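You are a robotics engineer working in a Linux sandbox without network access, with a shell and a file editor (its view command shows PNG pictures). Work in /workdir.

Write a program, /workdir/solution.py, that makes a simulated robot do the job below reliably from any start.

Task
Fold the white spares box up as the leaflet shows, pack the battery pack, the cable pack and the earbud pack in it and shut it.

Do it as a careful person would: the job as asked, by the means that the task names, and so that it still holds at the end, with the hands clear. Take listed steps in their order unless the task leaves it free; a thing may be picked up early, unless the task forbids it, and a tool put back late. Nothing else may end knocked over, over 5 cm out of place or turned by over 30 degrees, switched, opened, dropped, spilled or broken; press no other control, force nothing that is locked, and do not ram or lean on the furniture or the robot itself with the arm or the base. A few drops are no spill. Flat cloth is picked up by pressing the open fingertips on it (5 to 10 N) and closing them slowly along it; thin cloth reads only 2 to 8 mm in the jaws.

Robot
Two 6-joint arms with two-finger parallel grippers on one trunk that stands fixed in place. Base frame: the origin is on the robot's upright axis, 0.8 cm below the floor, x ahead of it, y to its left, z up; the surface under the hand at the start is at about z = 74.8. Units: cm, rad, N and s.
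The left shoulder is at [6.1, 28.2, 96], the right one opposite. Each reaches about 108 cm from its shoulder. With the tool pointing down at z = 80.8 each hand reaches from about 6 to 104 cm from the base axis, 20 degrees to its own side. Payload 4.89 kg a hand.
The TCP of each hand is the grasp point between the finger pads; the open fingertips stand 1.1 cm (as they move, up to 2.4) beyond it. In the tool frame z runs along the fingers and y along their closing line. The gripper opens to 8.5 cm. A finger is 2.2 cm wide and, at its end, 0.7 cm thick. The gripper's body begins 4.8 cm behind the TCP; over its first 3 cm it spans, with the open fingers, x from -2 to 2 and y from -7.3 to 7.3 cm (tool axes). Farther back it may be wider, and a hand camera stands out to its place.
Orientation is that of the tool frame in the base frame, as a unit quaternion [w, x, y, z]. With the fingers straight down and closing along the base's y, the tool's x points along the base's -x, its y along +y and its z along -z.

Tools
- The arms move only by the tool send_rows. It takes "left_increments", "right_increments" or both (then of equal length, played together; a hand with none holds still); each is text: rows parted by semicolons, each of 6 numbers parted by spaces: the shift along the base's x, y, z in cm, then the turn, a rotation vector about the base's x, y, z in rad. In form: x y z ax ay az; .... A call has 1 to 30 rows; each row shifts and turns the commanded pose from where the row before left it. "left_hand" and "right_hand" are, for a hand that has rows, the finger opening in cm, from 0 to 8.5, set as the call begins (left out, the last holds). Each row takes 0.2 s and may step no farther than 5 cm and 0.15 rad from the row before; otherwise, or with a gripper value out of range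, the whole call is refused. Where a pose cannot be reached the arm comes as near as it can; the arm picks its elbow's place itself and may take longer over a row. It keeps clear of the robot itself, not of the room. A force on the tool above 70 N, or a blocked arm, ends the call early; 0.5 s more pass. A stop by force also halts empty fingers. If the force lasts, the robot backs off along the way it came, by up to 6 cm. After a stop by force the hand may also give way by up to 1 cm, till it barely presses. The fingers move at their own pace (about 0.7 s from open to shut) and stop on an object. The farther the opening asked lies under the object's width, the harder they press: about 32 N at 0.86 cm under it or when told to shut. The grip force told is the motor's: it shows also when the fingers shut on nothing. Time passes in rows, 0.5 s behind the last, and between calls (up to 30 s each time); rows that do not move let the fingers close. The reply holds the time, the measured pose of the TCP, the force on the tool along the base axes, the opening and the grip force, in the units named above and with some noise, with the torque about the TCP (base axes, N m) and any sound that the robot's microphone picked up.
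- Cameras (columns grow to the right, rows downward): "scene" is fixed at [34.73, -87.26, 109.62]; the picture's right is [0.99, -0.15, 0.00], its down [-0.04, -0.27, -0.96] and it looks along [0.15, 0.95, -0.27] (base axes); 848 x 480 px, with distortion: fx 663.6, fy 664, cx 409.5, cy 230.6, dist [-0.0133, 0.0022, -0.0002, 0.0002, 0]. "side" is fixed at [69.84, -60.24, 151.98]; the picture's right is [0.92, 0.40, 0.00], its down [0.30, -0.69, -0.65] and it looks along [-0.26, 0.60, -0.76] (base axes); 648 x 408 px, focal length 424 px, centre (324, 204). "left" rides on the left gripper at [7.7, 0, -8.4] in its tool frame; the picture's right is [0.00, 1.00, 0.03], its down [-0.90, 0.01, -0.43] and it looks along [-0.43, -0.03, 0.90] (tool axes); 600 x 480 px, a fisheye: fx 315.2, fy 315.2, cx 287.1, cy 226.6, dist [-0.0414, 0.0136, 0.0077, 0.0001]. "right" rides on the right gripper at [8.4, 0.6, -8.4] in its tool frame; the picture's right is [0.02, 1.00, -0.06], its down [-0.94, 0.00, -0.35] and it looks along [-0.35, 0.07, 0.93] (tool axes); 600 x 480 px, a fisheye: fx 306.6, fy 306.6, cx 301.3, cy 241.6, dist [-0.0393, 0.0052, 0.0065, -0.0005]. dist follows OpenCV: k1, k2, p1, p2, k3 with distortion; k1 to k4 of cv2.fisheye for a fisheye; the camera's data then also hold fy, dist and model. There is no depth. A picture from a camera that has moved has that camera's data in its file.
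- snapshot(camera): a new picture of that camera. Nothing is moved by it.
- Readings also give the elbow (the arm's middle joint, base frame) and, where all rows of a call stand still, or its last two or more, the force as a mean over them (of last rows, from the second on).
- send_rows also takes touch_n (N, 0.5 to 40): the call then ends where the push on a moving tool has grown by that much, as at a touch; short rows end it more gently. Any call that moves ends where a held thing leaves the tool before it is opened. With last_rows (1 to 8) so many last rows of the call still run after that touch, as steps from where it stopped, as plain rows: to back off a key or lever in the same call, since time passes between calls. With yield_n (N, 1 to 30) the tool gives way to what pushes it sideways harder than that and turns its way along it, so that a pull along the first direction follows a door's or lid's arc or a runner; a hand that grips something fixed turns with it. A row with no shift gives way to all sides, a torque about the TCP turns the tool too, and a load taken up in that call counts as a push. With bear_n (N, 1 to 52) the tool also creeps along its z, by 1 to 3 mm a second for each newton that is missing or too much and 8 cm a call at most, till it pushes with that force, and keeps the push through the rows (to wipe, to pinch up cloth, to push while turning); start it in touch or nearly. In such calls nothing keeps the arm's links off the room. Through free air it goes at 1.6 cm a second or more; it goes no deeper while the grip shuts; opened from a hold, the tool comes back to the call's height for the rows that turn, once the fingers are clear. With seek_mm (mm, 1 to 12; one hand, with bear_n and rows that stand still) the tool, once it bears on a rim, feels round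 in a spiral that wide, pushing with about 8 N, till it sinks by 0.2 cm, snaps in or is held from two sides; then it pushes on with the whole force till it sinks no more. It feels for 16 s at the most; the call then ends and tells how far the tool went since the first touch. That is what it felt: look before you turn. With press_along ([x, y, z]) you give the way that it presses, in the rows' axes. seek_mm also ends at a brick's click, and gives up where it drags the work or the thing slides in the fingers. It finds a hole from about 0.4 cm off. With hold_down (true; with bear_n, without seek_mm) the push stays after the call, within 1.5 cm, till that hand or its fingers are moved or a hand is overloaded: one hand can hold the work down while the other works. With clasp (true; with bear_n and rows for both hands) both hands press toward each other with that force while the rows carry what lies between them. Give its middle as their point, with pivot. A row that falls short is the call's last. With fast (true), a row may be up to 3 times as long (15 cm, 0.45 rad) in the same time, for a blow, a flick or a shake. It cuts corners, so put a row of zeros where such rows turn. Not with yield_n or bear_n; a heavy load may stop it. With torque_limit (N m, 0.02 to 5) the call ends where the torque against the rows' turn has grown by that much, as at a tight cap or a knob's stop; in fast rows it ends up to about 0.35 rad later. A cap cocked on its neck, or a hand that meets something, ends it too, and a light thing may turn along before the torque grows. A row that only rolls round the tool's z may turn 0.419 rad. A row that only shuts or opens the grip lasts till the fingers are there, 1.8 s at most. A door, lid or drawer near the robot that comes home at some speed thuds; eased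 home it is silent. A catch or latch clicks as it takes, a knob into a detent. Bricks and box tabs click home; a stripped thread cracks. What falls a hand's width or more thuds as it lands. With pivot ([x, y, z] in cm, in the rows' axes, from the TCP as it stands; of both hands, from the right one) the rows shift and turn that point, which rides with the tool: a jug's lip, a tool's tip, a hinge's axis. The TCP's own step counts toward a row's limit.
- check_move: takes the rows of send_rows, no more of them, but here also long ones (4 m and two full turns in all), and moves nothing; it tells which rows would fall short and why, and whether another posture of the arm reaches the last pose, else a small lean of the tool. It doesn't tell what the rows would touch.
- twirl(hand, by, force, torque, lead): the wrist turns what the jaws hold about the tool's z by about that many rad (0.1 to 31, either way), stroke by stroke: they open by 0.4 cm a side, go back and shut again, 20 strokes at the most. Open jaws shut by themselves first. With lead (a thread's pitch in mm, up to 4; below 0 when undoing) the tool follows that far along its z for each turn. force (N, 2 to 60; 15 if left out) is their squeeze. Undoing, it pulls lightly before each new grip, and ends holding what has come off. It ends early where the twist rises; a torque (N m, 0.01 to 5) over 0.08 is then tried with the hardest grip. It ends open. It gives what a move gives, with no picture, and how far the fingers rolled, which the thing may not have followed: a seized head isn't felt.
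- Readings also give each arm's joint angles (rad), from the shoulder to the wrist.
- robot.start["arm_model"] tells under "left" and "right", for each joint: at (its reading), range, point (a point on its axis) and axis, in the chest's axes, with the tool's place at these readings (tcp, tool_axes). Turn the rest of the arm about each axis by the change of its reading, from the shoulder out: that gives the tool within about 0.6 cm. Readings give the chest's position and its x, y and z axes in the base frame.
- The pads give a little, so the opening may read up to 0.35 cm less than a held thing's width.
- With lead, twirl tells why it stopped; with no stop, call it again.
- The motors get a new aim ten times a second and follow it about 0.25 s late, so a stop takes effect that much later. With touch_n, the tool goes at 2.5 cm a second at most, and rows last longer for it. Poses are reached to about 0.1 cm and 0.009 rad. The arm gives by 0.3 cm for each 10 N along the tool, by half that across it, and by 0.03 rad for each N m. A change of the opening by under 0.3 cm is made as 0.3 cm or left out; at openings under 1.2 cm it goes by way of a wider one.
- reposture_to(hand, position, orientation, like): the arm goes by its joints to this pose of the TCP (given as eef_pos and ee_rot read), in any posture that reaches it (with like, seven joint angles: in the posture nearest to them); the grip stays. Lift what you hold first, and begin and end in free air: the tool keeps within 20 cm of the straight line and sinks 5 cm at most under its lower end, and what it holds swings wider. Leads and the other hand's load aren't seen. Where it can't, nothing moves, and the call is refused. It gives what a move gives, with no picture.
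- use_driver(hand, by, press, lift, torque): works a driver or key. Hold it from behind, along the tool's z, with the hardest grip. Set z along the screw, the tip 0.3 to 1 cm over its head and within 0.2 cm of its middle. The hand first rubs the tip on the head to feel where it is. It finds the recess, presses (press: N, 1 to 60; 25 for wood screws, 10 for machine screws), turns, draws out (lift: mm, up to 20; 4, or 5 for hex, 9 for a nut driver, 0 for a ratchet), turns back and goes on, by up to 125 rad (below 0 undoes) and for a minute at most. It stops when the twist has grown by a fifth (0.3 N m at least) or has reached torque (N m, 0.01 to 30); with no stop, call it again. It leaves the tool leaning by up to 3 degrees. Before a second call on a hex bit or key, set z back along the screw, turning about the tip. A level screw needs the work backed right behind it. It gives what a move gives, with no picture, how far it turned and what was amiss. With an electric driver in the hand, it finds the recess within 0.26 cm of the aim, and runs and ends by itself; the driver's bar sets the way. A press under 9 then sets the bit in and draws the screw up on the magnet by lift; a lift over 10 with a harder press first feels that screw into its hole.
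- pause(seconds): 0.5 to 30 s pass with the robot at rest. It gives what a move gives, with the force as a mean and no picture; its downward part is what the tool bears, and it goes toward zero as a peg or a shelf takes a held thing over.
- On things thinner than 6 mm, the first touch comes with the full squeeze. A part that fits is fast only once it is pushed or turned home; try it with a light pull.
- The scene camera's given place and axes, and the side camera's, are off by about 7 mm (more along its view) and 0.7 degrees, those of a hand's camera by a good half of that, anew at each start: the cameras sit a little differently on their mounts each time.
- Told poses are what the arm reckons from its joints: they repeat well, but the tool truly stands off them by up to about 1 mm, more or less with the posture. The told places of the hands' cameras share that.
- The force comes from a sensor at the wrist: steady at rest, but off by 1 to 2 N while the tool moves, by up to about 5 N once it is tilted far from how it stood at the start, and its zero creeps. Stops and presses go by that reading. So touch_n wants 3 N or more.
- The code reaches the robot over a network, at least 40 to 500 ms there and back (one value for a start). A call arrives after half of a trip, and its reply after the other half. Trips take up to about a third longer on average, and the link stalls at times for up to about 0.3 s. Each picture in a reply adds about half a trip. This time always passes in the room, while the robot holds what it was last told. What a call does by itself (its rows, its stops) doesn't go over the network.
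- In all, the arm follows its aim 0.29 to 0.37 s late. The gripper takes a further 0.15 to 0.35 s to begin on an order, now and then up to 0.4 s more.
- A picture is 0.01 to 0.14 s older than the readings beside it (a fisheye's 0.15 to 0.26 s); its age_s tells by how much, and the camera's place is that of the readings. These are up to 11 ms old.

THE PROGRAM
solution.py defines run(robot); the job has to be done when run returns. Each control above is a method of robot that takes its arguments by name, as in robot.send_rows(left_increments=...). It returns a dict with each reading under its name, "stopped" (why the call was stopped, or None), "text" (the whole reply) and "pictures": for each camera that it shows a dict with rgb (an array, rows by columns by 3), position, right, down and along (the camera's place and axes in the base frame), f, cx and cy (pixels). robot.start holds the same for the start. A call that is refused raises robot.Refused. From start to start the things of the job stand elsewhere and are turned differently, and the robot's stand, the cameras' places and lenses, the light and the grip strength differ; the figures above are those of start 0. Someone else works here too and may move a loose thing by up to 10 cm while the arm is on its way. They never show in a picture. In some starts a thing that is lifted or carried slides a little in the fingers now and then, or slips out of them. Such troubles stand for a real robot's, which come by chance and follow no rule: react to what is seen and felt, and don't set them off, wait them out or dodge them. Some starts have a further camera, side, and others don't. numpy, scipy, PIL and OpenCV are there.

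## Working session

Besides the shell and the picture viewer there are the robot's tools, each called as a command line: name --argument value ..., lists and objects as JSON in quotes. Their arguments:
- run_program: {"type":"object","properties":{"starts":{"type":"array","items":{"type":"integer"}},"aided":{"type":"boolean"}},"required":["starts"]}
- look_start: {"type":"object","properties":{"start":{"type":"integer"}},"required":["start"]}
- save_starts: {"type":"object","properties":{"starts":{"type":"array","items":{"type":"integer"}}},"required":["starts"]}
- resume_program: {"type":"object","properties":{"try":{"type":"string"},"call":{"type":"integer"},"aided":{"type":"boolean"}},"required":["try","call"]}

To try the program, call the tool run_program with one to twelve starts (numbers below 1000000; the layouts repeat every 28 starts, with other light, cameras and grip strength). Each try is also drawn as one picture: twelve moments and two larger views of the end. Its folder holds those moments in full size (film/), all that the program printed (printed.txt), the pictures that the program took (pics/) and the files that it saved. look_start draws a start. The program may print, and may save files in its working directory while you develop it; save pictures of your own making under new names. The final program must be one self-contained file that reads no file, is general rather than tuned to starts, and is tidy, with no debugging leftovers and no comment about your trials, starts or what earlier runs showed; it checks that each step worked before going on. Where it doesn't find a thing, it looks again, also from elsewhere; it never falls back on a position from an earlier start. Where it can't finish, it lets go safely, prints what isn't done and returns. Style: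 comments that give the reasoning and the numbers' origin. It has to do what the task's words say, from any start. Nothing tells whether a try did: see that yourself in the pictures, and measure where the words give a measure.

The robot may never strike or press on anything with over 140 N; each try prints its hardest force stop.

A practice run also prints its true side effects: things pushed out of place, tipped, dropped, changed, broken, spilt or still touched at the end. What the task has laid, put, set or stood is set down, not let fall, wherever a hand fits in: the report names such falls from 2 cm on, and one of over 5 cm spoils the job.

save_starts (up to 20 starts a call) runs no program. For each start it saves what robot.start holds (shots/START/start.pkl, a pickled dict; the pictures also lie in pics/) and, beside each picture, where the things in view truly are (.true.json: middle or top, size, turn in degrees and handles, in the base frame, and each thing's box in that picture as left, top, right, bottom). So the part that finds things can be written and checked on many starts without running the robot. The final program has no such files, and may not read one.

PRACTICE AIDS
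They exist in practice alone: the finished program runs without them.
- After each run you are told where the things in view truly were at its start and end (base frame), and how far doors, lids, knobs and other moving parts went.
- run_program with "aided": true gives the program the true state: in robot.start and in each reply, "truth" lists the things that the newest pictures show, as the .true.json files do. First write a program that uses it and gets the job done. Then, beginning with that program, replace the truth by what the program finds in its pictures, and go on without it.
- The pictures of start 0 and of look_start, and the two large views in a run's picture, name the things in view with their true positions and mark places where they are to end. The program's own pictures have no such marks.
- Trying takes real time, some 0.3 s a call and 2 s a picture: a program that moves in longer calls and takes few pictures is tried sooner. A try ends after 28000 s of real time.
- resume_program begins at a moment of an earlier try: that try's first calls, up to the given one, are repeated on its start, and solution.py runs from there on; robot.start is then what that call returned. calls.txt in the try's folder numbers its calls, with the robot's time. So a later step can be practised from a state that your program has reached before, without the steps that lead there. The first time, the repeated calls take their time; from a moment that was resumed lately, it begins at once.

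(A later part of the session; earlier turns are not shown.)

```bash
cd /workdir && cat src/motion.py src/model.py
```

```text
import re

import cv2
import numpy as np
from scipy.optimize import least_squares
from scipy.spatial.transform import Rotation

X, Y, Z = np.eye(3)
HANDS = ("left", "right")
# The box is worked on with its front toward the robot, so each hand has its own side of it.
SIGN = {"left": -1, "right": 1}
OWN_SIDE = {"left": Y, "right": -Y}
OTHER = {"left": "right", "right": "left"}


class Failed(Exception):
    """A step did not work and there is no safe way to go on with it."""


# ---------------------------------------------------------------- geometry

def vec(*parts):
    return np.array(parts, float)


def unit(v):
    return np.asarray(v, float) / np.linalg.norm(v)


def turn(axis, degrees):
    return Rotation.from_rotvec(unit(axis) * np.radians(degrees)).as_matrix()


def swing(start, toward, degrees):
    """The unit vector `start`, swung toward the perpendicular one `toward`."""
    return start * np.cos(np.radians(degrees)) + toward * np.sin(np.radians(degrees))


def tool_axes(along, camera_side):
    """Tool orientation with the fingers pointing `along` and the camera on that side."""
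    z = unit(along)
    x = unit(camera_side - z * (camera_side @ z))
    return np.column_stack([x, np.cross(z, x), z])


def tip_length(opening):
    """How far the fingertips stand beyond the TCP: they ride on links 5.7 cm long."""
    return np.sqrt(5.715 ** 2 - (opening / 2 - 0.49) ** 2) - 3.304


TIP = vec(0, 0, tip_length(0))      # middle of the shut fingertips, in the tool frame
NAIL = TIP - 1.1 * X                # their edge on the side away from the camera


def wrap(degrees):
    return (degrees + 180) % 360 - 180


def heading(direction):
    return np.degrees(np.arctan2(direction[1], direction[0]))


def from_shoulder(hand, position):
    """The level way from the arm's first, upright axis to that place."""
    return (position - 6 * X - 42 * OWN_SIDE[hand])[:2]


def wrist_roll(hand, position, camera_side):
    """The last joint's angle with the fingers down at that place. It ends at 169 degrees."""
    reach = from_shoulder(hand, position)
    offset = np.degrees(np.arcsin(min(1, 13.4 / np.linalg.norm(reach))))    # the wrist is cranked
    return wrap(heading(-camera_side) - heading(reach) + SIGN[hand] * offset)


# ---------------------------------------------------------------- the arms

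class Arms:
    """Keeps the commanded poses and turns lists of poses into rows."""

    MAX_TURN = 0.14                 # rad a row, just under the limit
    GIVE = 0.03                     # cm that the arm yields for each newton

    def __init__(self, robot):
        self.robot = robot
        self.reply = robot.start
        self.aim = {h: self.pose(h) for h in HANDS}
        self.heard = ""
        self.bearing = set()

    def pose(self, hand):
        rotation = Rotation.from_quat(np.roll(self.reply[hand + "_ee_rot"], -1))
        return np.array(self.reply[hand + "_eef_pos"], float), rotation.as_matrix()

    def force(self, hand):
        return np.array(self.reply[hand + "_ft_force"], float)

    def opening(self, hand):
        return self.reply[hand + "_opening"]

    def between(self, start, goals, step):
        """Poses of all hands from `start` to `goals`, in rows of at most `step` cm."""
        spans = {h: (p - start[h][0], Rotation.from_matrix(R @ start[h][1].T).as_rotvec())
                 for h, (p, R) in goals.items()}
        count = max(max(np.linalg.norm(d) / step, np.linalg.norm(a) / self.MAX_TURN)
                    for d, a in spans.values())
        count = max(1, int(np.ceil(count - 1e-6)))
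        return [{h: (start[h][0] + d * k, Rotation.from_rotvec(a * k).as_matrix() @ start[h][1])
                 for h, (d, a) in spans.items()} for k in np.arange(1, count + 1) / count]

    def follow(self, waypoints, step=4.0, grip=None, **options):
        """Go through waypoints ({hand: pose}). Tells whether an asked-for touch ended it."""
        rows, here = [], self.aim
        for goals in waypoints:
            rows += self.between(here, goals, step)
            here = goals
        for first in range(0, len(rows), 30):
            call = dict(options)
            chunk = rows[first:first + 30]
            before = dict(self.aim)
            for hand in chunk[0]:
                lines = []
                for row in chunk:
                    (p0, R0), (p, R) = self.aim[hand], row[hand]
                    numbers = np.r_[p - p0, Rotation.from_matrix(R @ R0.T).as_rotvec()]
                    lines.append(" ".join("%.5f" % n for n in numbers))
                    self.aim[hand] = row[hand]
                call[hand + "_increments"] = "; ".join(lines)
                if grip is not None:
                    call[hand + "_hand"] = float(grip)
            self.reply = self.robot.send_rows(**call)
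            self.heard += " ".join(line for line in self.reply["text"].split("\n")
                                   if "sound" in line or "heard" in line)
            why = self.reply["stopped"]
            if why and "as was asked" in why:
                # The command now lies on the line of travel, as far along as the tool got.
                for hand in chunk[0]:
                    (p0, R0), way = before[hand], self.aim[hand][0] - before[hand][0]
                    way = way / max(np.linalg.norm(way), 1e-9)
                    self.aim[hand] = (p0 + way * ((self.pose(hand)[0] - p0) @ way), R0)
                return True
            if why:
                self.aim.update({hand: self.pose(hand) for hand in chunk[0]})
                if "left the tool" not in why:
                    raise Failed(why)
                # Card that gives way between the jaws reads like that too, so go on.
                row = first + int(re.search(r"row (\d+)", why).group(1)) - 1
                return self.follow(rows[row:], step * 1.01, grip, **options)
        return False

    def move(self, hand, *poses, **options):
        return self.follow([{hand: pose} for pose in poses], **options)

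    def shift(self, hand, by, **options):
        p, R = self.aim[hand]
        return self.move(hand, (p + by, R), **options)

    def set_grip(self, hand, opening):
        self.shift(hand, 0 * Z, grip=opening)

    def touch(self, hand, by, newton=4, step=0.2):
        """Go by at most `by`, slowly, till something is felt."""
        return self.shift(hand, by, step=step, touch_n=newton)

    def bear(self, hand, newton):
        """Press straight down, and keep that up while the other hand works."""
        self.move(hand, *[self.aim[hand]] * 5, bear_n=newton, hold_down=True, press_along=[0, 0, -1])
        self.bearing.add(hand)

    def ease(self, hand, by=2.2 * Z):
        """End that press. It crept by an untold way, so the aim is taken anew in free air."""
        if hand in self.bearing:
            self.bearing.discard(hand)
            self.shift(hand, by, step=1.2)
            self.aim[hand] = self.pose(hand)


# ---------------------------------------------------------------- the blank
# Box frame: the origin is the middle of the floor, half way through the card; x runs to the
# box's right, y toward its lid. All sizes were measured in rectified pictures of the flat blank.

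HALF = 0.14                                     # half the card's thickness
SIDE_X, WING_X = 10.15, 9.7                     # creases that run along y
EAR_Y, WALL_Y, LID_Y, FLAP_Y = 5.32, 5.65, 9.57, 19.84      # creases that run along x
WALL_H, TOP_W, LID_D, LEAF_H = 3.92, 0.68, 10.27, 3.05      # panels, crease to far edge
MIDDLE = vec(0, 4.3, 0)                         # middle of the whole blank


def whole(right_half):
    return right_half + [(-x, y) for x, y in reversed(right_half)]


# name: (panel that it hangs on or None for the table, point of its crease, way out, outline)
PANELS = {
    "floor": (None, WALL_Y * Y, -Y, whole([(10.15, -5.65), (10.15, 5.65)])),
    "front wall": ("floor", -WALL_Y * Y, -Y, whole([(10.2, -5.65), (10.2, -9.57)])),
    "wall top": ("front wall", -LID_Y * Y, -Y, whole([(9.86, -9.57), (9.86, -10.25)])),
    "inner wall": ("wall top", -10.25 * Y, -Y, whole([(9.86, -10.25), (9.59, -13.95), (7.5, -13.95),
                                                      (7.2, -14.27), (4.1, -14.27), (3.8, -13.95)])),
    "back wall": (None, WALL_Y * Y, Y, whole([(10.2, 5.65), (10.2, 9.57)])),
    "lid": ("back wall", LID_Y * Y, Y, whole([(9.7, 9.57), (9.7, 19.84)])),
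    "flap": ("lid", FLAP_Y * Y, Y, whole([(9.22, 19.84), (8.04, 22.85)])),
}
for _side, _s in SIGN.items():
    for _name, _parent, _crease, _out, _outline in (
        ("side", "floor", _s * SIDE_X * X, _s * X,
         [(10.15, -5.35), (14.07, -5.35), (14.07, 5.35), (10.15, 5.35)]),
        ("front ear", _side + " side", -EAR_Y * Y, -Y,
         [(10.48, -5.32), (13.87, -5.32), (13.87, -8.5), (12.88, -10.38), (10.48, -10.38)]),
        ("back ear", _side + " side", EAR_Y * Y, Y,
         [(10.48, 5.32), (13.87, 5.32), (13.87, 7.95), (12.88, 9.9), (10.48, 9.9)]),
        ("wing", "lid", _s * WING_X * X, _s * X,
         [(9.7, 10.17), (10.7, 10.54), (11.7, 11.55), (12.78, 13.43), (12.78, 17.93), (9.7, 19.06)]),
    ):
        PANELS[_side + " " + _name] = (_parent, _crease, _out, [(_s * x, y) for x, y in _outline])


def rim_points(outline, spacing=0.5):
    corners = np.array([(x, y, 0) for x, y in outline])
    return np.vstack([np.linspace(a, b, int(np.linalg.norm(b - a) / spacing) + 1, endpoint=False)
                      for a, b in zip(corners, np.roll(corners, -1, 0))])


RIMS = {name: rim_points(panel[3]) for name, panel in PANELS.items()}
OWNER = np.concatenate([[name] * len(rim) for name, rim in RIMS.items()])


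def frame_of(box):
    """Origin and axes of the box frame. A box is a dict of x, y, z, yaw and its folds' angles."""
    return vec(box["x"], box["y"], box["z"]), turn(Z, box["yaw"])


def card_rims(box):
    """The rims of all panels in the base frame, on both faces of the card: 2 x points x 3."""
    frames, rims = {None: frame_of(box)}, []
    for name, (parent, crease, out, _) in PANELS.items():
        origin, axes = frames[parent]
        folded = axes @ turn(np.cross(out, Z), box[name]) if box.get(name) else axes
        frames[name] = (origin + (axes - folded) @ crease, folded)
        middle = frames[name][0] + RIMS[name] @ folded.T
        rims.append([middle + HALF * folded[:, 2], middle - HALF * folded[:, 2]])
    return np.concatenate(rims, axis=1)
```

```bash
cd /workdir && cat src/fold.py
```

```text
# ---------------------------------------------------------------- the job

def upright_fingers(out, camera_out=True):
    """Shut upright fingers whose narrow side faces a panel's edge, and that side's tip."""
    return (tool_axes(-Z, out), NAIL) if camera_out else (tool_axes(-Z, -out), TIP + 1.1 * X)


def on_front(wall, top, inner, r):
    """The point `r` along the inner wall's outer face, with the front's three folds at these angles."""
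    return (-WALL_Y * Y + WALL_H * swing(-Y, Z, wall) + TOP_W * swing(-Y, Z, wall + top)
            + r * swing(-Y, Z, wall + top + inner) - HALF * swing(Z, Y, wall + top + inner))


def on_lid(wall, lid, r):
    """The point `r` along the lid's outer face, with the back wall and lid at these angles."""
    return WALL_Y * Y + WALL_H * swing(Y, Z, wall) + r * swing(Y, Z, wall + lid) - HALF * swing(Z, -Y, wall + lid)


def on_flap(lid, flap, r):
    """The same for the flap, with the back wall upright."""
    return (WALL_Y * Y + WALL_H * Z + LID_D * swing(Z, -Y, lid) + r * swing(Z, -Y, lid + flap)
            + HALF * swing(Y, Z, lid + flap))


class Job(Workplace):
    """A crease springs back by half its angle, 70 to 80 degrees at most, so most are overfolded."""

    def note(self, tag, hand=None):
        pass

    # ---- single panels

    def peel(self, hand, hinge, out, length, degrees, camera_out=True):
        """Lift a panel that lies flat on the table. Returns the crease's point as it was felt.

        No finger gets under flat card, so the fingers press on its cut edge with about 13 N and
        take it up by friction. That is barely enough; rocking them from corner to corner first
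        walks the edge up the pad, till the push itself helps to raise the panel.
        """
        arms, (axes, nail) = self.arms, upright_fingers(out, camera_out)
        own_side = OWN_SIDE[hand] @ frame_of(self.box)[1]
        toward_robot = -X @ frame_of(self.box)[1]
        way = -np.sign(np.cross(Z, out) @ (own_side + 0.5 * toward_robot))     # away from the other hand

        def cocked(yaw, roll):
            return turn(Z, way * yaw) @ turn(out, way * roll) @ axes

        beside = hinge + out * (length + 0.7)
        self.travel({hand: self.at(beside + 2.5 * Z, cocked(8, 0), nail)}, grip=0)
        for _ in range(3):
            arms.move(hand, self.at(beside + 0.5 * Z, cocked(8, 0), nail))
            if arms.touch(hand, -1.1 * Z, step=0.15):
                arms.shift(hand, 0.03 * Z)
            else:       # past the table's edge
                arms.move(hand, self.at(beside - 0.05 * Z, cocked(8, 0), nail))
            if self.where(hand, nail)[2] > 0.1 or not arms.touch(hand, frame_of(self.box)[1] @ out * -1.8, step=0.1):
                raise Failed("a panel's edge is not where it was seen")
            edge = self.where(hand, nail) - 0.1 * out
            centre = edge - out * length
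            self.note('edge', hand)
            arms.move(hand, *[self.at(edge - depth * out + rise * Z, cocked(yaw, roll), nail)
                              for yaw, roll, depth, rise in (
                                  *[(8, 0, 0.25, 0)] * 3, (8, 5, 0.3, 0.08), (8, 10, 0.3, 0.17),
                                  *[(8, 15, 0.3, 0.25)] * 2, (3, 15, 0.35, 0.25), (-3, 15, 0.35, 0.25),
                                  (-8, 15, 0.3, 0.25), (-8, 8, 0.35, 0.2), (-8, 0, 0.4, 0.15))], step=0.1)
            arms.move(hand, *[self.at(centre + length * swing(out, Z, a) - 0.55 * out, axes, nail)
                              for a in np.linspace(12 / length, degrees, 7)], step=0.2)
            self.note('peeled', hand)
            if self.felt(hand) @ out > 2.5:     # the panel still pushes back, so it came along
                return centre + HALF * Z
            arms.move(hand, self.at(beside + (length + 0.5) * Z, cocked(8, 0), nail))
        raise Failed("a panel would not lift")

    def fold_leaf(self, name, hand, anchor, hinge, length, degrees):
        """Fold a panel by that much and let it spring back, while the other hand holds the anchor."""
        arms, out, axes = self.arms, PANELS[name][2], frame_of(self.box)[1]
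        # The wrist can't turn the camera to the far side. And where the hands would stand one
        # behind the other, they are set a little apart.
        camera_out = (axes @ out)[0] < 0.7
        own_side = OWN_SIDE[hand] @ axes
        aside = own_side - out * (own_side @ out)
        hinge = hinge + 2.5 * aside
        fingers = upright_fingers(out, camera_out)

        def against(angle):
            up = swing(out, Z, angle)
            return self.at(hinge + length * up - HALF * swing(Z, -out, angle) - 0.15 * out
                           - 0.85 * (Z if angle < 90 else up), *fingers)

        self.press_on(OTHER[hand], anchor - 2 * out - 3.5 * aside,
                      tool_axes(-swing(Z, -own_side, 28), -own_side), 38)
        self.note('hold', OTHER[hand])
        if self.box.get(name, 0) < 30:
            hinge = self.peel(hand, hinge, out, length, 50 if name == "flap" else 30, camera_out)
        else:
            self.travel({hand: against(30)}, grip=0)
        arms.move(hand, *[against(a) for a in np.linspace(75 if name == "flap" else 48, min(degrees, 166), 12)], step=0.4)
        self.note('over', hand)
        for angle in range(171, degrees + 1, 5):        # the last bit may bind
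            if np.linalg.norm(arms.force(hand)) < 33:
                arms.move(hand, against(angle), step=0.2)
                self.note('over', hand)
        self.box[name] = min(degrees / 2, 90)
        arms.move(hand, *[against(a) for a in np.linspace(degrees - 30, self.box[name] - 25, 4)], step=1)
        self.note('rest', hand)

    def fold_checked(self, name, least, *how):
        for _ in range(3):
            try:
                self.fold_leaf(name, *how)
            except Failed as trouble:
                print("%s: %s" % (name, trouble))
            self.locate(name)
            if self.box[name] > least:
                return
        raise Failed("the %s does not stay up" % name)

    def fold_side(self, side, hand):
        self.fold_checked(side + " side", 70, hand, 0 * X, SIGN[side] * SIDE_X * X, WALL_H, 186)

    # ---- bringing the blank round

    def working_place(self):
        """Where the blank can lie with its front toward the robot and room for the fingers."""
        fingers = vec((2.5, -15.5, 0), (17, 0, 0), (-17, 0, 0), (16, 16, 0), (-16, 16, 0), (0, 24, 0))

        def drawback(box):
            margin = min(self.table.support_at(in_base(box, fingers)).min(),
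                         self.table.room_at(in_base(box, OUTLINE_POINTS)).min() - 1)
            in_the_way = sum(gap_to_blank(box, pack["middle"]) < 7.5 for pack in self.packs.values())
            return (10 * max(0, 2 - margin) + 4 * in_the_way
                    + 0.15 * abs(box["x"] - 54) + 0.3 * abs(box["y"]) + 0.3 * abs(box["yaw"] + 90))

        return min(({**self.box, "x": x, "y": y, "yaw": yaw} for x in range(34, 76)
                    for y in range(-12, 13, 2) for yaw in range(-105, -74, 5)), key=drawback)

    def slide_path(self, goal):
        """The blank's places on its way there: turning about its middle, and off the leaflet."""
        start, end = in_base(self.box, MIDDLE), in_base(goal, MIDDLE)
        by, path = wrap(goal["yaw"] - self.box["yaw"]), []
        for share in np.arange(1, 16) / 16:
            yaw = self.box["yaw"] + share * by
            x, y, _ = start + share * (end - start) - turn(Z, yaw) @ MIDDLE
            options = [{**goal, "x": x - back, "y": y, "yaw": yaw} for back in (0, 1, -1, 2, -2, 3, -3, 4, 5, 6)]
            path.append(max(options, key=lambda b: min(2, self.table.room_at(in_base(b, OUTLINE_POINTS)).min())))
        return path + [{**goal, "yaw": self.box["yaw"] + by}]

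    def clear_packs(self, goal):
        """Put aside the packs that the sliding blank or the folding hands would meet."""
        path = self.slide_path(goal)

        def is_free(place, extra=1.5):
            return (gap_to_blank(goal, place) >= 7.5 + extra
                    and all(gap_to_blank(box, place) > 5 + extra for box in [self.box] + path))

        for name in PACK_HUES:
            if name not in self.packs:
                self.find_pack(name)
        for name in PACK_HUES:
            if not is_free(self.packs[name]["middle"], 0):
                self.put_aside(name, is_free)
                self.note('aside ' + name)

    def handiest_side(self):
        """The side, and the hand for it, that has most room beside it where the blank lies now."""
        def room(side):
            spot = in_base(self.box, 16 * SIGN[side] * X)
            return min(self.table.support_at(spot) + 1, self.table.room_at(spot) - 3,
                       *[np.linalg.norm(spot - pack["middle"]) - 6 for pack in self.packs.values()])

        side = max(HANDS, key=room)
        return side, "left" if (frame_of(self.box)[1] @ X)[1] * SIGN[side] > 0 else "right"

    def slide(self, side, path):
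        """Take the blank by its raised side and slide it along these places."""
        arms, handle = self.arms, vec(SIGN[side] * (SIDE_X + 0.1), 0, 1.3)
        halfway = path[len(path) // 2]
        spot = in_base(halfway, handle)
        hand = "left" if spot[1] > 0 else "right"
        axes = tool_axes(-Z, min((Y, -Y), key=lambda v: abs(wrist_roll(hand, spot, frame_of(halfway)[1] @ v))))
        self.park(OTHER[hand])
        self.travel({hand: self.at(handle + 3.5 * Z, axes)}, grip=4.5)
        if not arms.touch(hand, -3.5 * Z, newton=5, step=0.5):
            arms.set_grip(hand, 0)
            self.note('grip', hand)
            if arms.opening(hand) > 0.15:
                arms.move(hand, *[(in_base(box, handle + 0.1 * Z + TIP), frame_of(box)[1] @ axes) for box in path],
                          step=1.2)
                self.box.update({key: path[-1][key] for key in ("x", "y", "yaw")})
                self.note('slid', hand)
            arms.set_grip(hand, 4.5)

    def raise_sides(self):
        """Leaflet, picture 2. The first side then is the handle by which the blank is brought round."""
        goal = self.working_place()
        self.note('goal %s' % [goal[k] for k in ('x', 'y', 'yaw')])
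        self.clear_packs(goal)
        self.locate()
        first, hand = self.handiest_side()
        self.fold_side(first, hand)
        for _ in range(5):
            by = abs(wrap(goal["yaw"] - self.box["yaw"]))
            if by < 3 and np.hypot(goal["x"] - self.box["x"], goal["y"] - self.box["y"]) < 1:
                return self.fold_side(OTHER[first], OTHER[first])
            path = self.slide_path(goal)
            self.slide(first, path if by < 110 else path[:len(path) // 2])      # the wrist's range
            self.locate(first + " side")
        raise Failed("the blank would not be brought round")

    # ---- ears and front

    def fold_ears(self):
        """Leaflet, picture 3. Shut fingers sweep each ear round; it comes back to about square."""
        for hand in HANDS:
            out, side = X * SIGN[hand], self.box[hand + " side"]
            up, inward = swing(out, Z, side), swing(Z, -out, side)
            self.press_on(OTHER[hand], -2 * out, leaning(OTHER[hand], 28), 25)
            for name, end, degrees in ((" front ear", -Y, 135), (" back ear", Y, 148)):
                def spot(angle, height=2.0):
                    return self.at(out * SIDE_X + end * EAR_Y + up * height + 3.3 * swing(end, inward, angle),
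                                   leaning(hand))

                # Overfolding the side has bent its ears outward by up to 50 degrees.
                self.travel({hand: spot(-135)}, height=6, grip=0)
                self.arms.move(hand, *[spot(a) for a in np.linspace(-110, degrees, 16)], step=0.9)
                self.note('ear', hand)
                self.arms.move(hand, *[spot(a) for a in (110, 85, 60)], spot(55, 6), step=1.5)
                self.note('rest', hand)
                self.box[hand + name] = 85
            self.locate("left side", "right side")

    def square_sides(self):
        """Folding the ears drags the sides outward; both hands push them upright again."""
        def both(x):
            return {hand: self.at(vec(x * SIGN[hand], 0, 3), leaning(hand), NAIL) for hand in HANDS}

        self.travel(both(13), grip=0)
        self.arms.follow([both(9.3)], step=0.5)
        self.note('nudge', 'right')
        self.arms.follow([both(13)], step=1)
        self.note('rest')

    def jaws(self, point, lean, opening):
        """The right hand's jaws across the front wall, the inner finger's tip at that point."""
        return self.at(2.5 * X + point - swing(Y, Z, lean) * opening / 2, tool_axes(-swing(Z, -Y, lean), X),
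                       Z * tip_length(opening))

    def hold_floor(self):
        self.press_on("left", vec(-5.5, 2, 0), tool_axes(-(Z + 0.36 * Y - 0.25 * X), -Y), 38)

    def raise_front(self):
        """Leaflet, picture 4. The strip is lifted by its end, which bends it at the wall's top edge."""
        arms, x = self.arms, 2.5 * X
        self.hold_floor()
        self.peel("right", x - LID_Y * Y, -Y, 4.38, 55)
        arms.move("right", self.at(x + vec(0, -8.3, 3.6), *upright_fingers(-Y)), step=0.3)
        self.note('curl', 'right')
        # Now a fingertip fits under the bend, and takes the wall up from there.
        axes = tool_axes(-swing(Z, -Y, 22), -Y)
        for points, step in (([vec(0, -11.4, 2.5), vec(0, -11, 0.9)], 0.8),
                             ([on_front(a, 52, 0, 0.4) for a in (2, 10, 15, 20, 30, 40, 50, 60, 70, 80, 92)], 0.3),
                             ([on_front(65, 52, 0, 0.5), vec(0, -11.5, 4.5)], 1)):
            arms.move("right", *[self.at(x + point, axes, NAIL) for point in points], step=step)
            self.note('raise', 'right')
        self.box.update({"front wall": 42, "wall top": 43})
        self.locate("front wall", "wall top")

    def roll_inner_wall(self):
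        """Leaflet, picture 5. The open jaws take the strip over the ears and shut it like a book."""
        arms, hand = self.arms, "right"
        self.hold_floor()
        self.travel({hand: self.jaws(vec(0, -11.5, 7), 55, 5)}, grip=5)
        for seg in (((45, 45), (65, 52)), ((80, 57),), ((90, 60),)):
            arms.move(hand, *[self.jaws(on_front(wall, top, 2, 2.7), 55, 5) for wall, top in seg], step=0.6)
            self.note('up', hand)
        outer = vec(0, -WALL_Y - HALF, 1.4)
        for top, inner in ((75, 5), (88, 12), (90, 25), (90, 40), (90, 55), (88, 72)):
            span = on_front(90, top, inner, 2.8) - outer
            opening, lean = np.linalg.norm(span), max(0, heading(span[1:]))
            arms.move(hand, self.jaws(outer + span, lean, opening), step=0.2, grip=opening - 0.2)
            self.note('pinch', hand)
        # The tabs drag on the floor, so the last bit takes a grip right at the wall's foot.
        for opening, grip in ((2.0, 2.0), (1.4, 1.2), (1.0, 0)):
            arms.move(hand, self.jaws(vec(0, outer[1] + opening, 0.55), 0, opening), step=0.2, grip=grip)
            self.note('latch', hand)
        # The tabs are now past their slots. With a push on the wall's top they drop in as the jaws open.
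        arms.heard = ""
        self.press_on("left", vec(-6, -5.1, 4.3), tool_axes(-(Z - 0.5 * X), -Y), 25)
        self.note('press', 'left')
        arms.set_grip(hand, 6)
        self.note('open', hand)
        self.box.update({"front wall": 89, "wall top": 80, "inner wall": 99, "left side": 89, "right side": 89})
        self.locate("front wall")
        if "click" not in arms.heard:
            raise Failed("the inner wall's tabs did not click home")

    # ---- back wall and lid

    def tip(self, angles, nearer=0):
        """Both hands take the tray by its sides and turn it about its back crease through these angles.

        The lid lies on the table meanwhile. The grips are staggered, as one alone would let the
        card turn between its pads. On the way the box slides `nearer` toward its front.
        """
        arms, crease = self.arms, WALL_Y * Y

        def grips(angle, slid=0, back_off=0):
            # The hands begin leaning forward, so that they clear the lid and the leaflet at the end.
            axes = turn(X, 40 - angle) @ tool_axes(-Z, -Y)
            return {hand: self.at(crease - slid * Y + turn(X, -angle) @ (vec(SIGN[hand] * SIDE_X, y, 1.6) - crease),
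                                  axes, TIP + back_off * Z) for hand, y in (("left", 3.6), ("right", -0.8))}

        self.travel(grips(self.box.get("floor", 0), back_off=4), height=14, grip=3)
        arms.follow([grips(self.box.get("floor", 0))], step=1)
        arms.follow([arms.aim], grip=0)
        self.note('grip', 'right')
        slid = 0
        for goal in angles:
            poses = []
            for angle in np.linspace(self.box.get("floor", 0), goal, 9)[1:]:
                slid = min(nearer, slid + nearer / 8)
                poses.append(grips(angle, slid))
            arms.follow(poses, step=0.5)
            self.box["floor"] = goal
            self.note('tip', 'right')
        arms.follow([arms.aim], grip=3)
        self.note('open', 'right')
        arms.follow([grips(angles[-1], slid, back_off=6)], step=1.5)
        self.box["x"], self.box["y"], _ = in_base(self.box, -slid * Y)

    def fold_back_wall(self):
        """Leaflet, picture 6. The box is left resting on its lid, where the wings can be folded."""
        behind = vec(*[(x, 30, 0) for x in range(-15, 16, 5)])
        nearer = next((d for d in range(8) if self.table.room_at(in_base(self.box, behind - d * Y)).min() > 0), 8)
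        self.tip([45, 75, 91, 45], nearer)
        self.locate("floor")

    def fold_lid_leaves(self):
        """Leaflet, picture 7. The flap is folded less: only its spring keeps the lid shut."""
        for hand in HANDS:
            self.fold_checked(hand + " wing", 78, hand, 15.5 * Y, vec(SIGN[hand] * WING_X, 15.6, 0), LEAF_H, 186)
        self.fold_checked("flap", 35, "right", 16.5 * Y, FLAP_Y * Y, LEAF_H, 105)
        rest = self.box["floor"]
        self.tip([0])
        self.box["back wall"] = rest
        self.locate("back wall", "lid")

    def pack_in(self, name, x):
        arms = self.arms
        hand = self.pick_up(name)
        self.note('picked', hand)
        axes, height = tool_axes(-Z, -Y), self.where(hand)[2]
        beside = vec(22 * np.sign(self.where(hand)[0]), 0, height)
        self.travel({hand: self.at(beside, axes)}, height=0)
        arms.move(hand, self.at(vec(x(arms.opening(hand) + 0.1), 0.15, height), axes), step=2)
        self.snap(hand)
        self.note('over', hand)
        self.set_down(hand)
        self.note('placed', hand)
        self.locate("back wall", "lid")

    def pack_all(self):
        for name, slot in zip(PACK_HUES, (-1, 0, 1)):
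            self.pack_in(name, lambda width: slot * (8.5 - width / 2))

    def shut(self):
        """Leaflet, picture 8. One finger of the open hand lowers the lid, the other tucks the flap in."""
        arms, hand = self.arms, "right"

        def fork(point, lean, opening=6):
            return self.at(point, turn(X, lean) @ leaning(hand), vec(0, -opening / 2, tip_length(opening)))

        def tuck(lid, flap, give=0):
            top, front = on_lid(90, lid, 7.9), on_flap(lid, flap, 2)
            opening = np.linalg.norm(top - front)
            arms.move(hand, fork(top + give * Y, heading((top - front)[1:]), opening), step=0.25, grip=opening)
            self.note('tuck', hand)

        # The box would tip backward or slide, so the left hand leans on the front wall's top.
        self.press_on("left", vec(-5, -6.9, 3.6), tool_axes(-(Z - 0.55 * X - 0.22 * Y), -Y), 30)
        self.travel({hand: fork(on_lid(35, 0, LID_D) - 1.5 * Z, -15)}, height=19, grip=6)
        arms.move(hand, *[fork(on_lid(a, 0, LID_D) - 2 * Z, -15) for a in range(40, 91, 5)], step=1)
        self.note('up', hand)
        arms.move(hand, *[fork(on_lid(91, a, 8), -15 - a / 3) for a in (10, 20, 30, 39)], step=0.5)
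        self.note('lid', hand)
        tuck(39, 54)
        tuck(40, 68)
        # From here on the push goes backward: the left hand makes way, and backs the box from behind.
        arms.ease("left")
        axes = tool_axes(-(Z - 0.6 * X + 0.6 * Y), -X)
        face = TIP - 0.7 * np.sign(axes[1, 1]) * Y
        arms.move("left", self.at(vec(-17, -6, 8), leaning("left", 28)), self.at(vec(-17, 10, 6), axes, face),
                  self.at(vec(0, 8.5, 2.6), axes, face))
        arms.move("left", self.at(vec(0, 5.75, 2.6), axes, face), step=0.5)
        for stage in ((47, 70), (54, 76), (62, 90, 0.1), (70, 103, 0.25), (77, 99, 0.2)):
            tuck(*stage)
        arms.shift(hand, frame_of(self.box)[1] @ vec(0, -1, 0.3), step=0.2)
        self.note('let', hand)
        arms.move("left", self.at(vec(0, 9, 3), axes, face), self.at(vec(-17, 10, 6), axes, face))
        arms.shift(hand, 4 * Z, step=0.5)
        arms.move(hand, self.at(vec(0, -2, 9), leaning(hand)), grip=0)
        arms.move(hand, self.at(vec(0, -2, 3.9), leaning(hand)), step=0.3)
        self.note('press', hand)
        arms.shift(hand, 3 * Z, step=0.5)
        self.box.update({"back wall": 88, "lid": 92, "flap": 86})
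        self.locate("back wall", "lid")

    def steps(self):
        return [self.survey, self.raise_sides, self.fold_ears, self.square_sides, self.raise_front, self.roll_inner_wall,
                self.fold_back_wall, self.fold_lid_leaves, self.pack_all, self.shut]
```

```bash
cd /workdir && cat src/see.py src/table.py src/place.py
```

```text
# ---------------------------------------------------------------- seeing

class View:
    """A picture of a hand's fisheye camera."""

    def __init__(self, hand, picture, tool, opening, mount):
        self.hand, self.picture, self.tool, self.opening = hand, picture, tool, opening
        self.mount = mount      # how the camera truly sits: shift (cm) and turn (degrees), own axes
        self.rgb = cv2.GaussianBlur(np.asarray(picture["rgb"], np.float32), (0, 0), 0.7)
        # White card is as bright in its weakest colour as in its strongest, in shade too; wood isn't.
        self.pale = self.rgb.min(axis=2) / (self.rgb.max(axis=2) + 10)
        self.logs = np.log(self.rgb + 8)        # differences of these don't depend on the light

    def project(self, points):
        c = self.picture
        ray = (points - c["position"]) @ np.array([c["right"], c["down"], c["along"]]).T - self.mount[:3]
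        ray = ray @ Rotation.from_rotvec(np.radians(self.mount[3:])).as_matrix()
        across = np.hypot(ray[..., 0], ray[..., 1]) + 1e-9
        angle = np.arctan2(across, ray[..., 2])
        scale = angle * np.polyval([*c["dist"][3::-1], 1], np.minimum(angle, 1.3) ** 2) / across
        return ray[..., :2] * scale[..., None] * (c["f"], c["fy"]) + (c["cx"] - 0.5, c["cy"] - 0.5)

    def shows(self, points):
        """Which points lie in the lit part of the picture and aren't behind the own fingers."""
        position, axes = self.tool
        eye, ray = (self.picture["position"] - position) @ axes, points - self.picture["position"]
        lit = ray @ self.picture["along"] > 0.6 * np.linalg.norm(ray, axis=-1)
        ray = ray @ axes
        # Where the line of sight crosses the plane of the fingers' near faces, in the tool frame:
        cross = eye + ray * ((1.1 - eye[0]) / np.minimum(ray[..., :1], -1e-6))
        hidden = ((cross[..., 2] < tip_length(self.opening) + 0.7)
                  & (abs(cross[..., 1]) > 0.36 * self.opening - 0.4)) | (cross[..., 2] < -4.5)
        pixel = self.project(points)
        return lit & ~hidden & (pixel > 4).all(-1) & (pixel < np.array(self.pale.shape[::-1]) - 5).all(-1)

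    def sample(self, image, points):
        return pick(image, self.project(points))


def pick(image, pixels):
    return cv2.remap(image, pixels.astype(np.float32), None, cv2.INTER_LINEAR)


class Grid:
    """A level square of points round a centre, on which pictures are laid out as maps."""

    def __init__(self, centre, reach, cell):
        steps = np.arange(-reach, reach + cell / 2, cell)
        self.cell, self.corner = cell, centre - reach * (X + Y)
        self.points = centre + steps[None, :, None] * X + steps[:, None, None] * Y

    def cells(self, points):
        return ((points - self.corner) / self.cell)[..., :2]

    def read(self, values, points):
        column, row = np.clip(np.round(self.cells(points)).astype(int), 0, len(values) - 1).T
        return values[row, column].T


def silhouette(pixels, shape):
    """The area that the panels cover, given their rims (as from card_rims) in pixels."""
    mask = np.zeros(shape, np.uint8)
    for name in PANELS:
        inner, outer = pixels[:, OWNER == name]
        for rim in (inner, (inner + outer) / 2, outer):
            cv2.fillPoly(mask, [np.round(rim * 16).astype(np.int32)], 1, shift=4)
    return mask


def search_box(view, box, reach, yaws):
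    """Slide and turn the box's silhouette to where it is pale inside and not pale round it."""
    origin, eye = frame_of(box)[0], view.picture["position"]
    ground, stencil = Grid(origin, reach + 30, 0.5), Grid(origin, 30, 0.5)
    pale = np.where(view.shows(ground.points), view.sample(view.pale, ground.points), np.float32(0.6))
    brush, found = cv2.getStructuringElement(cv2.MORPH_ELLIPSE, (7, 7)), []
    for yaw in yaws:
        rays = card_rims({**box, "yaw": yaw}) - eye
        mask = silhouette(stencil.cells(eye + rays * (origin[2] - eye[2]) / rays[..., 2:]),
                          stencil.points.shape[:2])
        inside, around = mask - cv2.erode(mask, brush), cv2.dilate(mask, brush) - mask
        template = (inside / inside.sum() - around / around.sum()).astype(np.float32)
        _, score, _, cell = cv2.minMaxLoc(cv2.matchTemplate(pale, template, cv2.TM_CCORR))
        x, y = origin[:2] + np.array(cell) * ground.cell - reach
        found.append((score, {**box, "x": x, "y": y, "yaw": yaw}))
    return max(found, key=lambda entry: entry[0])[1]


def find_edges(view, box, reach):
    """Look across the expected silhouette, `reach` pixels either way, for the card's true edge.

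    Returns the rim points on the silhouette, their outward normals, the pixels where the edge
    was found, and whether it was clear there.
    """
    rims = card_rims(box)
    pixels = view.project(rims)
    normals = np.zeros_like(pixels[0])
    for name in PANELS:
        rim = pixels[0, OWNER == name]
        across = (np.roll(rim, -1, 0) - np.roll(rim, 1, 0))[:, ::-1] * (1, -1)
        across *= np.sign(np.sum(across * (rim - rim.mean(axis=0))))
        normals[OWNER == name] = across / (np.linalg.norm(across, axis=1, keepdims=True) + 1e-9)
    face, index = np.argmax((pixels * normals).sum(axis=2), axis=0), np.arange(len(OWNER))

    def across_edge(image, offsets):
        return pick(image, pixels[face, index, None] + normals[:, None] * np.array(offsets)[:, None])

    covered = across_edge(silhouette(pixels, view.pale.shape), [-3, 2, 4, 7]) > 0
    use = covered[:, 0] & ~covered[:, 1:].any(axis=1) & view.shows(rims[0])
    offsets = np.arange(-reach, reach + 0.1, 0.25)
    drop = across_edge(view.pale, offsets - 1.2) - across_edge(view.pale, offsets + 1.2)
    found = pixels[face, index] + normals * offsets[np.argmax(drop, axis=1), None]
    return (face[use], index[use]), normals[use], found[use], drop.max(axis=1)[use] > 0.06


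def fit_box(views, box, loose, mounts=()):
    """Fit the box to its edges in the views.

    `loose` tells for each entry of the box that may change by about how much. The given camera
    mounts are corrected as well, in place. Returns the box and the share of its silhouette that
    then lies on an edge.
    """
    # One more unknown takes up the blur, which makes all card look a little larger or smaller.
    expected = np.r_[[box.get(key, 0) for key in loose], 0, np.zeros(6 * len(mounts))]
    spread = np.r_[list(loose.values()), 1, np.full(6 * len(mounts), 0.4)]

    def adopt(values):
        for mount, part in zip(mounts, values[len(loose) + 1:].reshape(-1, 6)):
            mount[:] = part
        return {**box, **dict(zip(loose, values))}

    def misses(values, edges):
        rims = card_rims(adopt(values))
        return np.concatenate([np.where(clear, ((view.project(rims[which]) - found) * normals).sum(axis=1)
                                        + values[len(loose)], 9)
                               for view, (which, normals, found, clear) in zip(views, edges)])

    values = expected
    for reach in (14, 9, 5, 4):
        edges = [find_edges(view, adopt(values), reach) for view in views]
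        values = least_squares(lambda v: np.r_[np.arctan(misses(v, edges) * 2 / reach) * reach / 2,
                                               2 * (v - expected) / spread],
                               values, x_scale=spread, max_nfev=6).x
    return adopt(values), np.mean(np.r_[abs(misses(values, edges)) < 2, False])


PACK_HUES = {"battery pack": 138, "cable pack": 20, "earbud pack": 268}     # green, orange, purple
PACK_H, PACK_WIDTHS, PACK_LENGTHS = 1.6, (3.8, 5.3), (4.9, 7.5)


def tint(logs):
    """Colour as a complex number: its angle is the hue, its size the saturation."""
    return logs @ np.exp(2j * np.pi * np.arange(3) / 3)


def disc(cells):
    return cv2.getStructuringElement(cv2.MORPH_ELLIPSE, (cells, cells))


def depth_in(mask, cell):
    """How far each cell lies inside the mask, in cm; below zero outside of it."""
    inside, outside = (cv2.distanceTransform(m.astype(np.uint8), cv2.DIST_L2, 5) for m in (mask, ~mask))
    return (inside - outside) * cell


def footprint(grid, box, eye=None):
    """The cells that the box covers, as seen from straight above or from that eye."""
    rims = card_rims(box)
    if eye is not None:
        rims = eye + (rims - eye) * (grid.corner[2] - eye[2]) / (rims - eye)[..., 2:]
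    return silhouette(grid.cells(rims), grid.points.shape[:2]) > 0


class Table:
    """Where the table's top is free, and what stands in the way, from views of the flat blank."""

    def __init__(self, views, box):
        self.grid = grid = Grid(frame_of(box)[0] - HALF * Z, 64, 0.5)
        blank = depth_in(footprint(grid, box), grid.cell)
        tints = np.array([tint(view.sample(view.logs, grid.points)) for view in views])
        shown = np.array([view.shows(grid.points) for view in views])
        self.white, self.wood = {}, {}
        for hand in HANDS:
            own = np.array([view.hand == hand for view in views])
            for colour, zone in ((self.white, blank > 1), (self.wood, (blank < -1.5) & (blank > -8))):
                seen = tints[own][shown[own] & zone]
                colour[hand] = np.median(seen.real) + 1j * np.median(seen.imag)
            tints[own] = (tints[own] - self.white[hand]) / (self.wood[hand] - self.white[hand])
        # Now card reads 0 and wood 1. Glare and lower furniture shift between views, so they vote.
        votes = (shown & (tints.real > 0.55) & (abs(tints.imag) < 0.25)).sum(axis=0)
        wood = cv2.morphologyEx(np.uint8(votes > np.maximum(1, 0.55 * shown.sum(axis=0))), cv2.MORPH_OPEN, disc(7))
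        _, parts = cv2.connectedComponents(wood | (blank > -2))
        wood &= parts == parts[blank > 0][0]
        hull = cv2.fillConvexPoly(np.zeros_like(wood), cv2.convexHull(cv2.findNonZero(wood)), 1)
        # Closing gaps of 10 cm takes in the packs, but not the leaflet.
        top = cv2.morphologyEx(wood | (hull & (blank > -1)), cv2.MORPH_CLOSE, disc(21)) > 0
        self.support = depth_in(top, grid.cell)
        # Card may hang over the near edge, as far as the robot's own bench, which ends at x = 15.
        before_edge = top.any(axis=1)[:, None] & (np.cumsum(top, axis=1) == 0) & (grid.points[..., 0] > 15)
        self.room = depth_in(top | before_edge, grid.cell)

    def support_at(self, points):
        return self.grid.read(self.support, points)

    def room_at(self, points):
        return self.grid.read(self.room, points)


def fit_pack(views, near):
    """The pack-sized rectangle with the clearest edges round `near`, a point on a pack's top.

    Returns a dict: its middle, the direction `across` it, width, length, and the contrast of
    its faintest edge.
    """
    steps = np.arange(-6, 6.01, 0.125)
    span = steps[None, :] - steps[:, None]

    def best_pair(middle, along, beside, sizes):
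        low, high = 0, 0
        points = middle + steps[None, :, None] * along + steps[abs(steps) < 1.9, None, None] * beside
        for view in views:
            # Opening wipes out the lines of white print, which are under 1.5 cm high.
            plain = cv2.morphologyEx(view.sample(view.logs, points), cv2.MORPH_OPEN, disc(13))
            profile = np.linalg.norm(np.gradient(plain.mean(axis=0), steps, axis=0), axis=1)
            # A face that is turned to the camera also shows its foot, nearer to the camera.
            eye = view.picture["position"] - middle
            foot = steps + (eye @ along - steps) * PACK_H / (eye[2] + PACK_H)
            low += np.sqrt(profile * np.interp(np.minimum(steps, foot), steps, profile)) / len(views)
            high += np.sqrt(profile * np.interp(np.maximum(steps, foot), steps, profile)) / len(views)
        pairs = np.outer(low, high) * (span > sizes[0]) * (span < sizes[1])
        i, j = np.unravel_index(np.argmax(pairs), pairs.shape)
        return along * (steps[i] + steps[j]) / 2, span[i, j], [low[i], high[j]]

    def rectangle(middle, yaw):
        across, along = swing(X, Y, yaw), swing(Y, -X, yaw)
        aside, width, sides = best_pair(middle, across, along, PACK_WIDTHS)
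        ahead, length, ends = best_pair(middle + aside, along, across, PACK_LENGTHS)
        return dict(middle=middle + aside + ahead, yaw=yaw, across=across, width=width, length=length,
                    contrast=min(sides + ends), score=np.prod(sides + ends))

    pack = dict(middle=near, yaw=0)
    for turns in (np.arange(0, 180, 10), np.arange(-8, 9, 2)):
        pack = max((rectangle(pack["middle"], pack["yaw"] + by) for by in turns), key=lambda p: p["score"])
    return pack


def find_packs(views, table, box):
    """The packs that lie on the table in these views, by name."""
    grid = Grid(table.grid.points.mean(axis=(0, 1)) + PACK_H * Z, 64, 0.5)
    signs, shown = [], []
    for view in views:
        # The orange pack can have much the wood's colour, so fine white print counts as well.
        logs = view.sample(view.logs, grid.points)
        signs.append(np.minimum(abs(tint(logs) - table.wood[view.hand]), 0.3)
                     + 2 * np.minimum(cv2.morphologyEx(logs[..., 1], cv2.MORPH_TOPHAT, disc(5)), 0.3))
        card = depth_in(footprint(grid, box, view.picture["position"]), grid.cell)
        shown.append(view.shows(grid.points) & (card < -0.8) & (table.support > 1))
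    sign = np.ma.median(np.ma.array(signs, mask=~np.array(shown)), axis=0).filled(0)
    sign = cv2.blur(sign, (9, 9)) * (table.support > 2.5) * np.any(shown, axis=0)
    packs = {}
    for _ in range(8):
        peak = np.unravel_index(np.argmax(sign), sign.shape)
        if sign[peak] < 0.05:
            break
        own = [view for view, seen in zip(views, shown) if seen[peak]]
        sign[np.linalg.norm(grid.points - grid.points[peak], axis=2) < 4.5] = 0
        pack = fit_pack(own, grid.points[peak])
        face = Grid(pack["middle"], 1.5, 0.25).points
        colour = np.mean([tint(view.sample(view.logs, face)).mean() - table.white[view.hand] for view in own])
        name = max(PACK_HUES, key=lambda n: np.cos(np.angle(colour) - np.radians(PACK_HUES[n])))
        if pack["contrast"] > 0.33 and pack["score"] > packs.get(name, {"score": 0})["score"]:
            packs[name] = pack
    return packs


# ---------------------------------------------------------------- the workplace

OUTLINE = cv2.convexHull(np.vstack(list(RIMS.values()))[:, :2].astype(np.float32))
OUTLINE_POINTS = rim_points(OUTLINE[:, 0], 3)


def in_base(box, points):
    origin, axes = frame_of(box)
    return origin + np.asarray(points, float) @ axes.T


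def in_box(box, points):
    origin, axes = frame_of(box)
    return (points - origin) @ axes


def gap_to_blank(box, point):
    return -cv2.pointPolygonTest(OUTLINE, tuple(map(float, in_box(box, point)[:2])), True)


def leaning(hand, degrees=0):
    """Tool axes in the box frame: fingers down, the body and camera toward the hand's own side."""
    out = X * SIGN[hand]
    return tool_axes(-swing(Z, out, degrees), out)


class Workplace:
    """Knows where the box, the packs and the free table are, and moves the hands among them."""

    def __init__(self, robot):
        self.robot, self.arms = robot, Arms(robot)
        self.mounts = {hand: np.zeros(6) for hand in HANDS}
        self.box = dict(x=55, y=0, z=74.5, yaw=-90)     # just the middle of the space to search
        self.table, self.packs, self.views = None, {}, []

    # ---- moving

    def at(self, point, axes, on_tool=TIP):
        """The pose that puts a point of the tool on a point of the box frame."""
        R = frame_of(self.box)[1] @ axes
        return in_base(self.box, point) - R @ on_tool, R

    def where(self, hand, on_tool=TIP):
        p, R = self.arms.aim[hand]
        return in_box(self.box, p + R @ on_tool)

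    def felt(self, hand):
        return self.arms.force(hand) @ frame_of(self.box)[1]

    def travel(self, goals, height=10, grip=None):
        """Up till the fingertips are `height` over the table, across, and down to the goals."""
        def raised(p, R):
            return p + Z * max(0, self.box["z"] + height - (p + R @ TIP)[2]), R

        up = {hand: raised(*self.arms.aim[hand]) for hand in goals}
        if any(self.where(hand)[2] < height - 0.5 for hand in goals):
            self.arms.follow([up])
        over, halfway = {hand: raised(*goals[hand]) for hand in goals}, {}
        for hand in goals:
            # The shortest turn may lead past the wrist's stop; this pose picks the way round.
            (p0, R0), (p1, R1) = up[hand], over[hand]
            roll = wrist_roll(hand, p1, R1[:, 0]) - wrist_roll(hand, p0, R0[:, 0])
            by = roll + wrap(heading(R1[:, 0]) - heading(R0[:, 0]) - roll)
            halfway[hand] = (p0 + p1) / 2, turn(Z, by / 2) @ R0
        self.arms.follow([halfway, over, goals], grip=grip)

    def park(self, hand):
        """Out of the other hand's way."""
        place = vec(48, 0, self.box["z"] + 32) + 42 * OWN_SIDE[hand]
        if np.linalg.norm(place - self.arms.aim[hand][0]) > 1:
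            self.travel({hand: (place, tool_axes(-Z, OWN_SIDE[hand]))}, height=17)

    def press_on(self, hand, spot, axes, newton):
        """Hold the card down there with the lowest corner of the shut fingertips."""
        corner = TIP - np.sign(np.round(axes[2], 3)) * (1.1, 0.7, 0)
        self.arms.ease(hand)
        self.travel({hand: self.at(spot + 2.5 * Z, axes, corner)}, grip=0)
        self.arms.move(hand, self.at(spot + 0.9 * Z, axes, corner))
        if not self.arms.touch(hand, -1.8 * Z, step=0.3):
            raise Failed("the card is not under the holding hand")
        self.arms.bear(hand, newton)

    # ---- looking

    def snap(self, *hands):
        self.robot.pause(seconds=0.5)       # pictures are older than the poses beside them
        return [View(hand, self.robot.snapshot(camera=hand)["pictures"][hand], self.arms.pose(hand),
                     self.arms.opening(hand), self.mounts[hand]) for hand in hands]

    def look_from(self, middle, apart, height, cameras=OWN_SIDE):
        """Two views, from hands that hang open to the left and right of that place."""
        for hand in HANDS:
            self.arms.ease(hand)
        middle = vec(*middle[:2], self.box["z"] + height)
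        self.travel({hand: (middle + OWN_SIDE[hand] * apart / 2, tool_axes(-Z, cameras[hand]))
                     for hand in HANDS}, height=15, grip=8.5)
        return self.snap(*HANDS)

    def look_round(self):
        """Four views from above the leaflet's top, which cover the whole table."""
        return (self.look_from(42 * X, 40, 44, {hand: -X for hand in HANDS})
                + self.look_from(56 * X, 56, 42))

    def survey(self):
        """Find the flat blank, the table's height and extent, and the packs."""
        self.arms.follow([{hand: (p + vec(-4, 0, 8), R) for hand, (p, R) in self.arms.aim.items()}])
        loose = dict(x=3, y=3, yaw=10)
        for _ in range(3):
            views = self.look_round()
            guesses = [search_box(view, {**self.box, "x": 55, "y": 0}, 40, range(0, 360, 4)) for view in views]
            self.box, _ = max((fit_box(views, box, loose) for box in guesses), key=lambda fit: fit[1])
            # The blank's known outline, seen from six places, also shows how the cameras sit.
            views += self.look_from(in_base(self.box, MIDDLE), 30, 27)
            self.box, share = fit_box(views, self.box, {**loose, "z": 1}, self.mounts.values())
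            if share > 0.85:
                break
        else:
            raise Failed("the flat box is not to be found")
        # Its height they can't tell from their own; that is felt.
        hand = "left" if self.box["y"] > 0 else "right"
        self.park(OTHER[hand])
        self.travel({hand: (in_base(self.box, 5.5 * Z), tool_axes(-Z, OWN_SIDE[hand]))}, grip=0)
        if not self.arms.touch(hand, -6 * Z):
            raise Failed("the table is not where it was seen")
        self.box["z"] += self.where(hand)[2] - HALF
        self.arms.shift(hand, 8 * Z)
        self.box, _ = fit_box(views, self.box, loose, self.mounts.values())
        self.table = Table(views[:4], self.box)
        self.packs = find_packs(views, self.table, self.box)

    def locate(self, *folds):
        """Look at the box, and measure its place and those folds' angles anew."""
        loose = {"x": 2, "y": 2, "yaw": 5, **{name: 25 for name in folds}}
        for height in (27, 27, 40):
            self.views = self.look_from(in_base(self.box, MIDDLE), 30, height)
            box, share = fit_box(self.views, self.box, loose)
            if share < 0.85:
                yaws = self.box["yaw"] + np.arange(-44, 45, 4)
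                moved = [fit_box(self.views, search_box(view, self.box, 14, yaws), loose) for view in self.views]
                box, share = max([(box, share)] + moved, key=lambda fit: fit[1])
            if share > 0.55:
                self.box = box
                return share
        raise Failed("the box is not to be found")

    def find_pack(self, name):
        self.packs.pop(name, None)
        for _ in range(2):
            self.packs.update(find_packs(self.look_round(), self.table, self.box))
            if name in self.packs:
                return
        raise Failed("the %s is not to be found" % name)

    # ---- handling packs

    CARRY = 4.7         # a carried pack's height: just enough for the box's walls
    PACK_TCP = 2.5      # the TCP over a held pack's bottom: the fingertips end 0.4 above that

    def hand_for(self, point):
        """The hand on that side of the box, unless its elbow would have to fold too tightly."""
        hand = "left" if point[1] > in_base(self.box, MIDDLE)[1] else "right"
        return hand if np.linalg.norm(from_shoulder(hand, point)) > 29 else OTHER[hand]

    def pack_pose(self, hand, middle, across, height=0):
        """Jaws across a pack there, with the camera at the end where it has room."""
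        def drawback(side):
            camera = middle + 8 * side
            room = min(self.table.room_at(camera), gap_to_blank(self.box, camera) + 3)
            roll = abs(wrist_roll(hand, middle, side))
            return roll + 1000 * (roll > 155) + 30 * max(0, 2 - room)

        side = min((np.cross(Z, across), np.cross(across, Z)), key=drawback)
        return vec(*middle[:2], self.box["z"] - HALF + self.PACK_TCP + height), tool_axes(-Z, side)

    def holds_pack(self, hand):
        return self.arms.opening(hand) > 3 and self.arms.reply[hand + "_grip_force"] > 8

    def pick_up(self, name):
        """Look at the pack from close by, take it across its width and lift it. Returns the hand."""
        arms = self.arms
        for _ in range(7):
            if name not in self.packs:
                self.find_pack(name)
            known = self.packs.pop(name)
            hand = self.hand_for(known["middle"])
            self.park(OTHER[hand])
            self.travel({hand: self.pack_pose(hand, known["middle"], known["across"], 6)}, height=15, grip=8.5)
            pack = find_packs(self.snap(hand), self.table, self.box).get(name)
            if pack is None:
                continue
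            self.packs[name] = pack
            if np.linalg.norm(pack["middle"] - known["middle"]) > 2:
                continue
            self.travel({hand: self.pack_pose(hand, pack["middle"], pack["across"], 2)}, height=3,
                        grip=pack["width"] + 2)
            if not arms.touch(hand, -2 * Z, newton=5, step=0.4):
                # Only a little under its width, so as not to crush the carton.
                for squeeze in (0.45, 0.85):
                    if not self.holds_pack(hand):
                        arms.set_grip(hand, pack["width"] - squeeze)
                arms.shift(hand, self.CARRY * Z, step=1.2)
                if self.holds_pack(hand):
                    return hand
        raise Failed("the %s would not be taken" % name)

    def set_down(self, hand):
        """Lower the held pack till it stands, open just enough and rise."""
        arms = self.arms
        arms.shift(hand, (self.PACK_TCP + 2 - self.where(hand, 0 * Z)[2]) * Z, step=1)
        arms.touch(hand, -2.4 * Z, step=0.25)
        arms.set_grip(hand, arms.opening(hand) + 0.7)
        arms.shift(hand, 5 * Z, step=1)

    def put_aside(self, name, is_free):
        """Move a pack to the nearest place on the table that `is_free` and has room for a hand."""
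        hand = self.pick_up(name)
        pack, table = self.packs[name], self.table
        places = table.grid.points[::4, ::4][((table.support > 6) & (table.room > 9))[::4, ::4]] + PACK_H * Z
        for place in sorted(places, key=lambda p: np.linalg.norm(p - pack["middle"])):
            if (is_free(place) and 32 < np.linalg.norm(from_shoulder(hand, place)) < 78
                    and all(np.linalg.norm(place - p["middle"]) > 11 for p in self.packs.values() if p is not pack)):
                self.arms.shift(hand, place - pack["middle"], step=2)
                pack["middle"] = place
                break
        self.set_down(hand)
```

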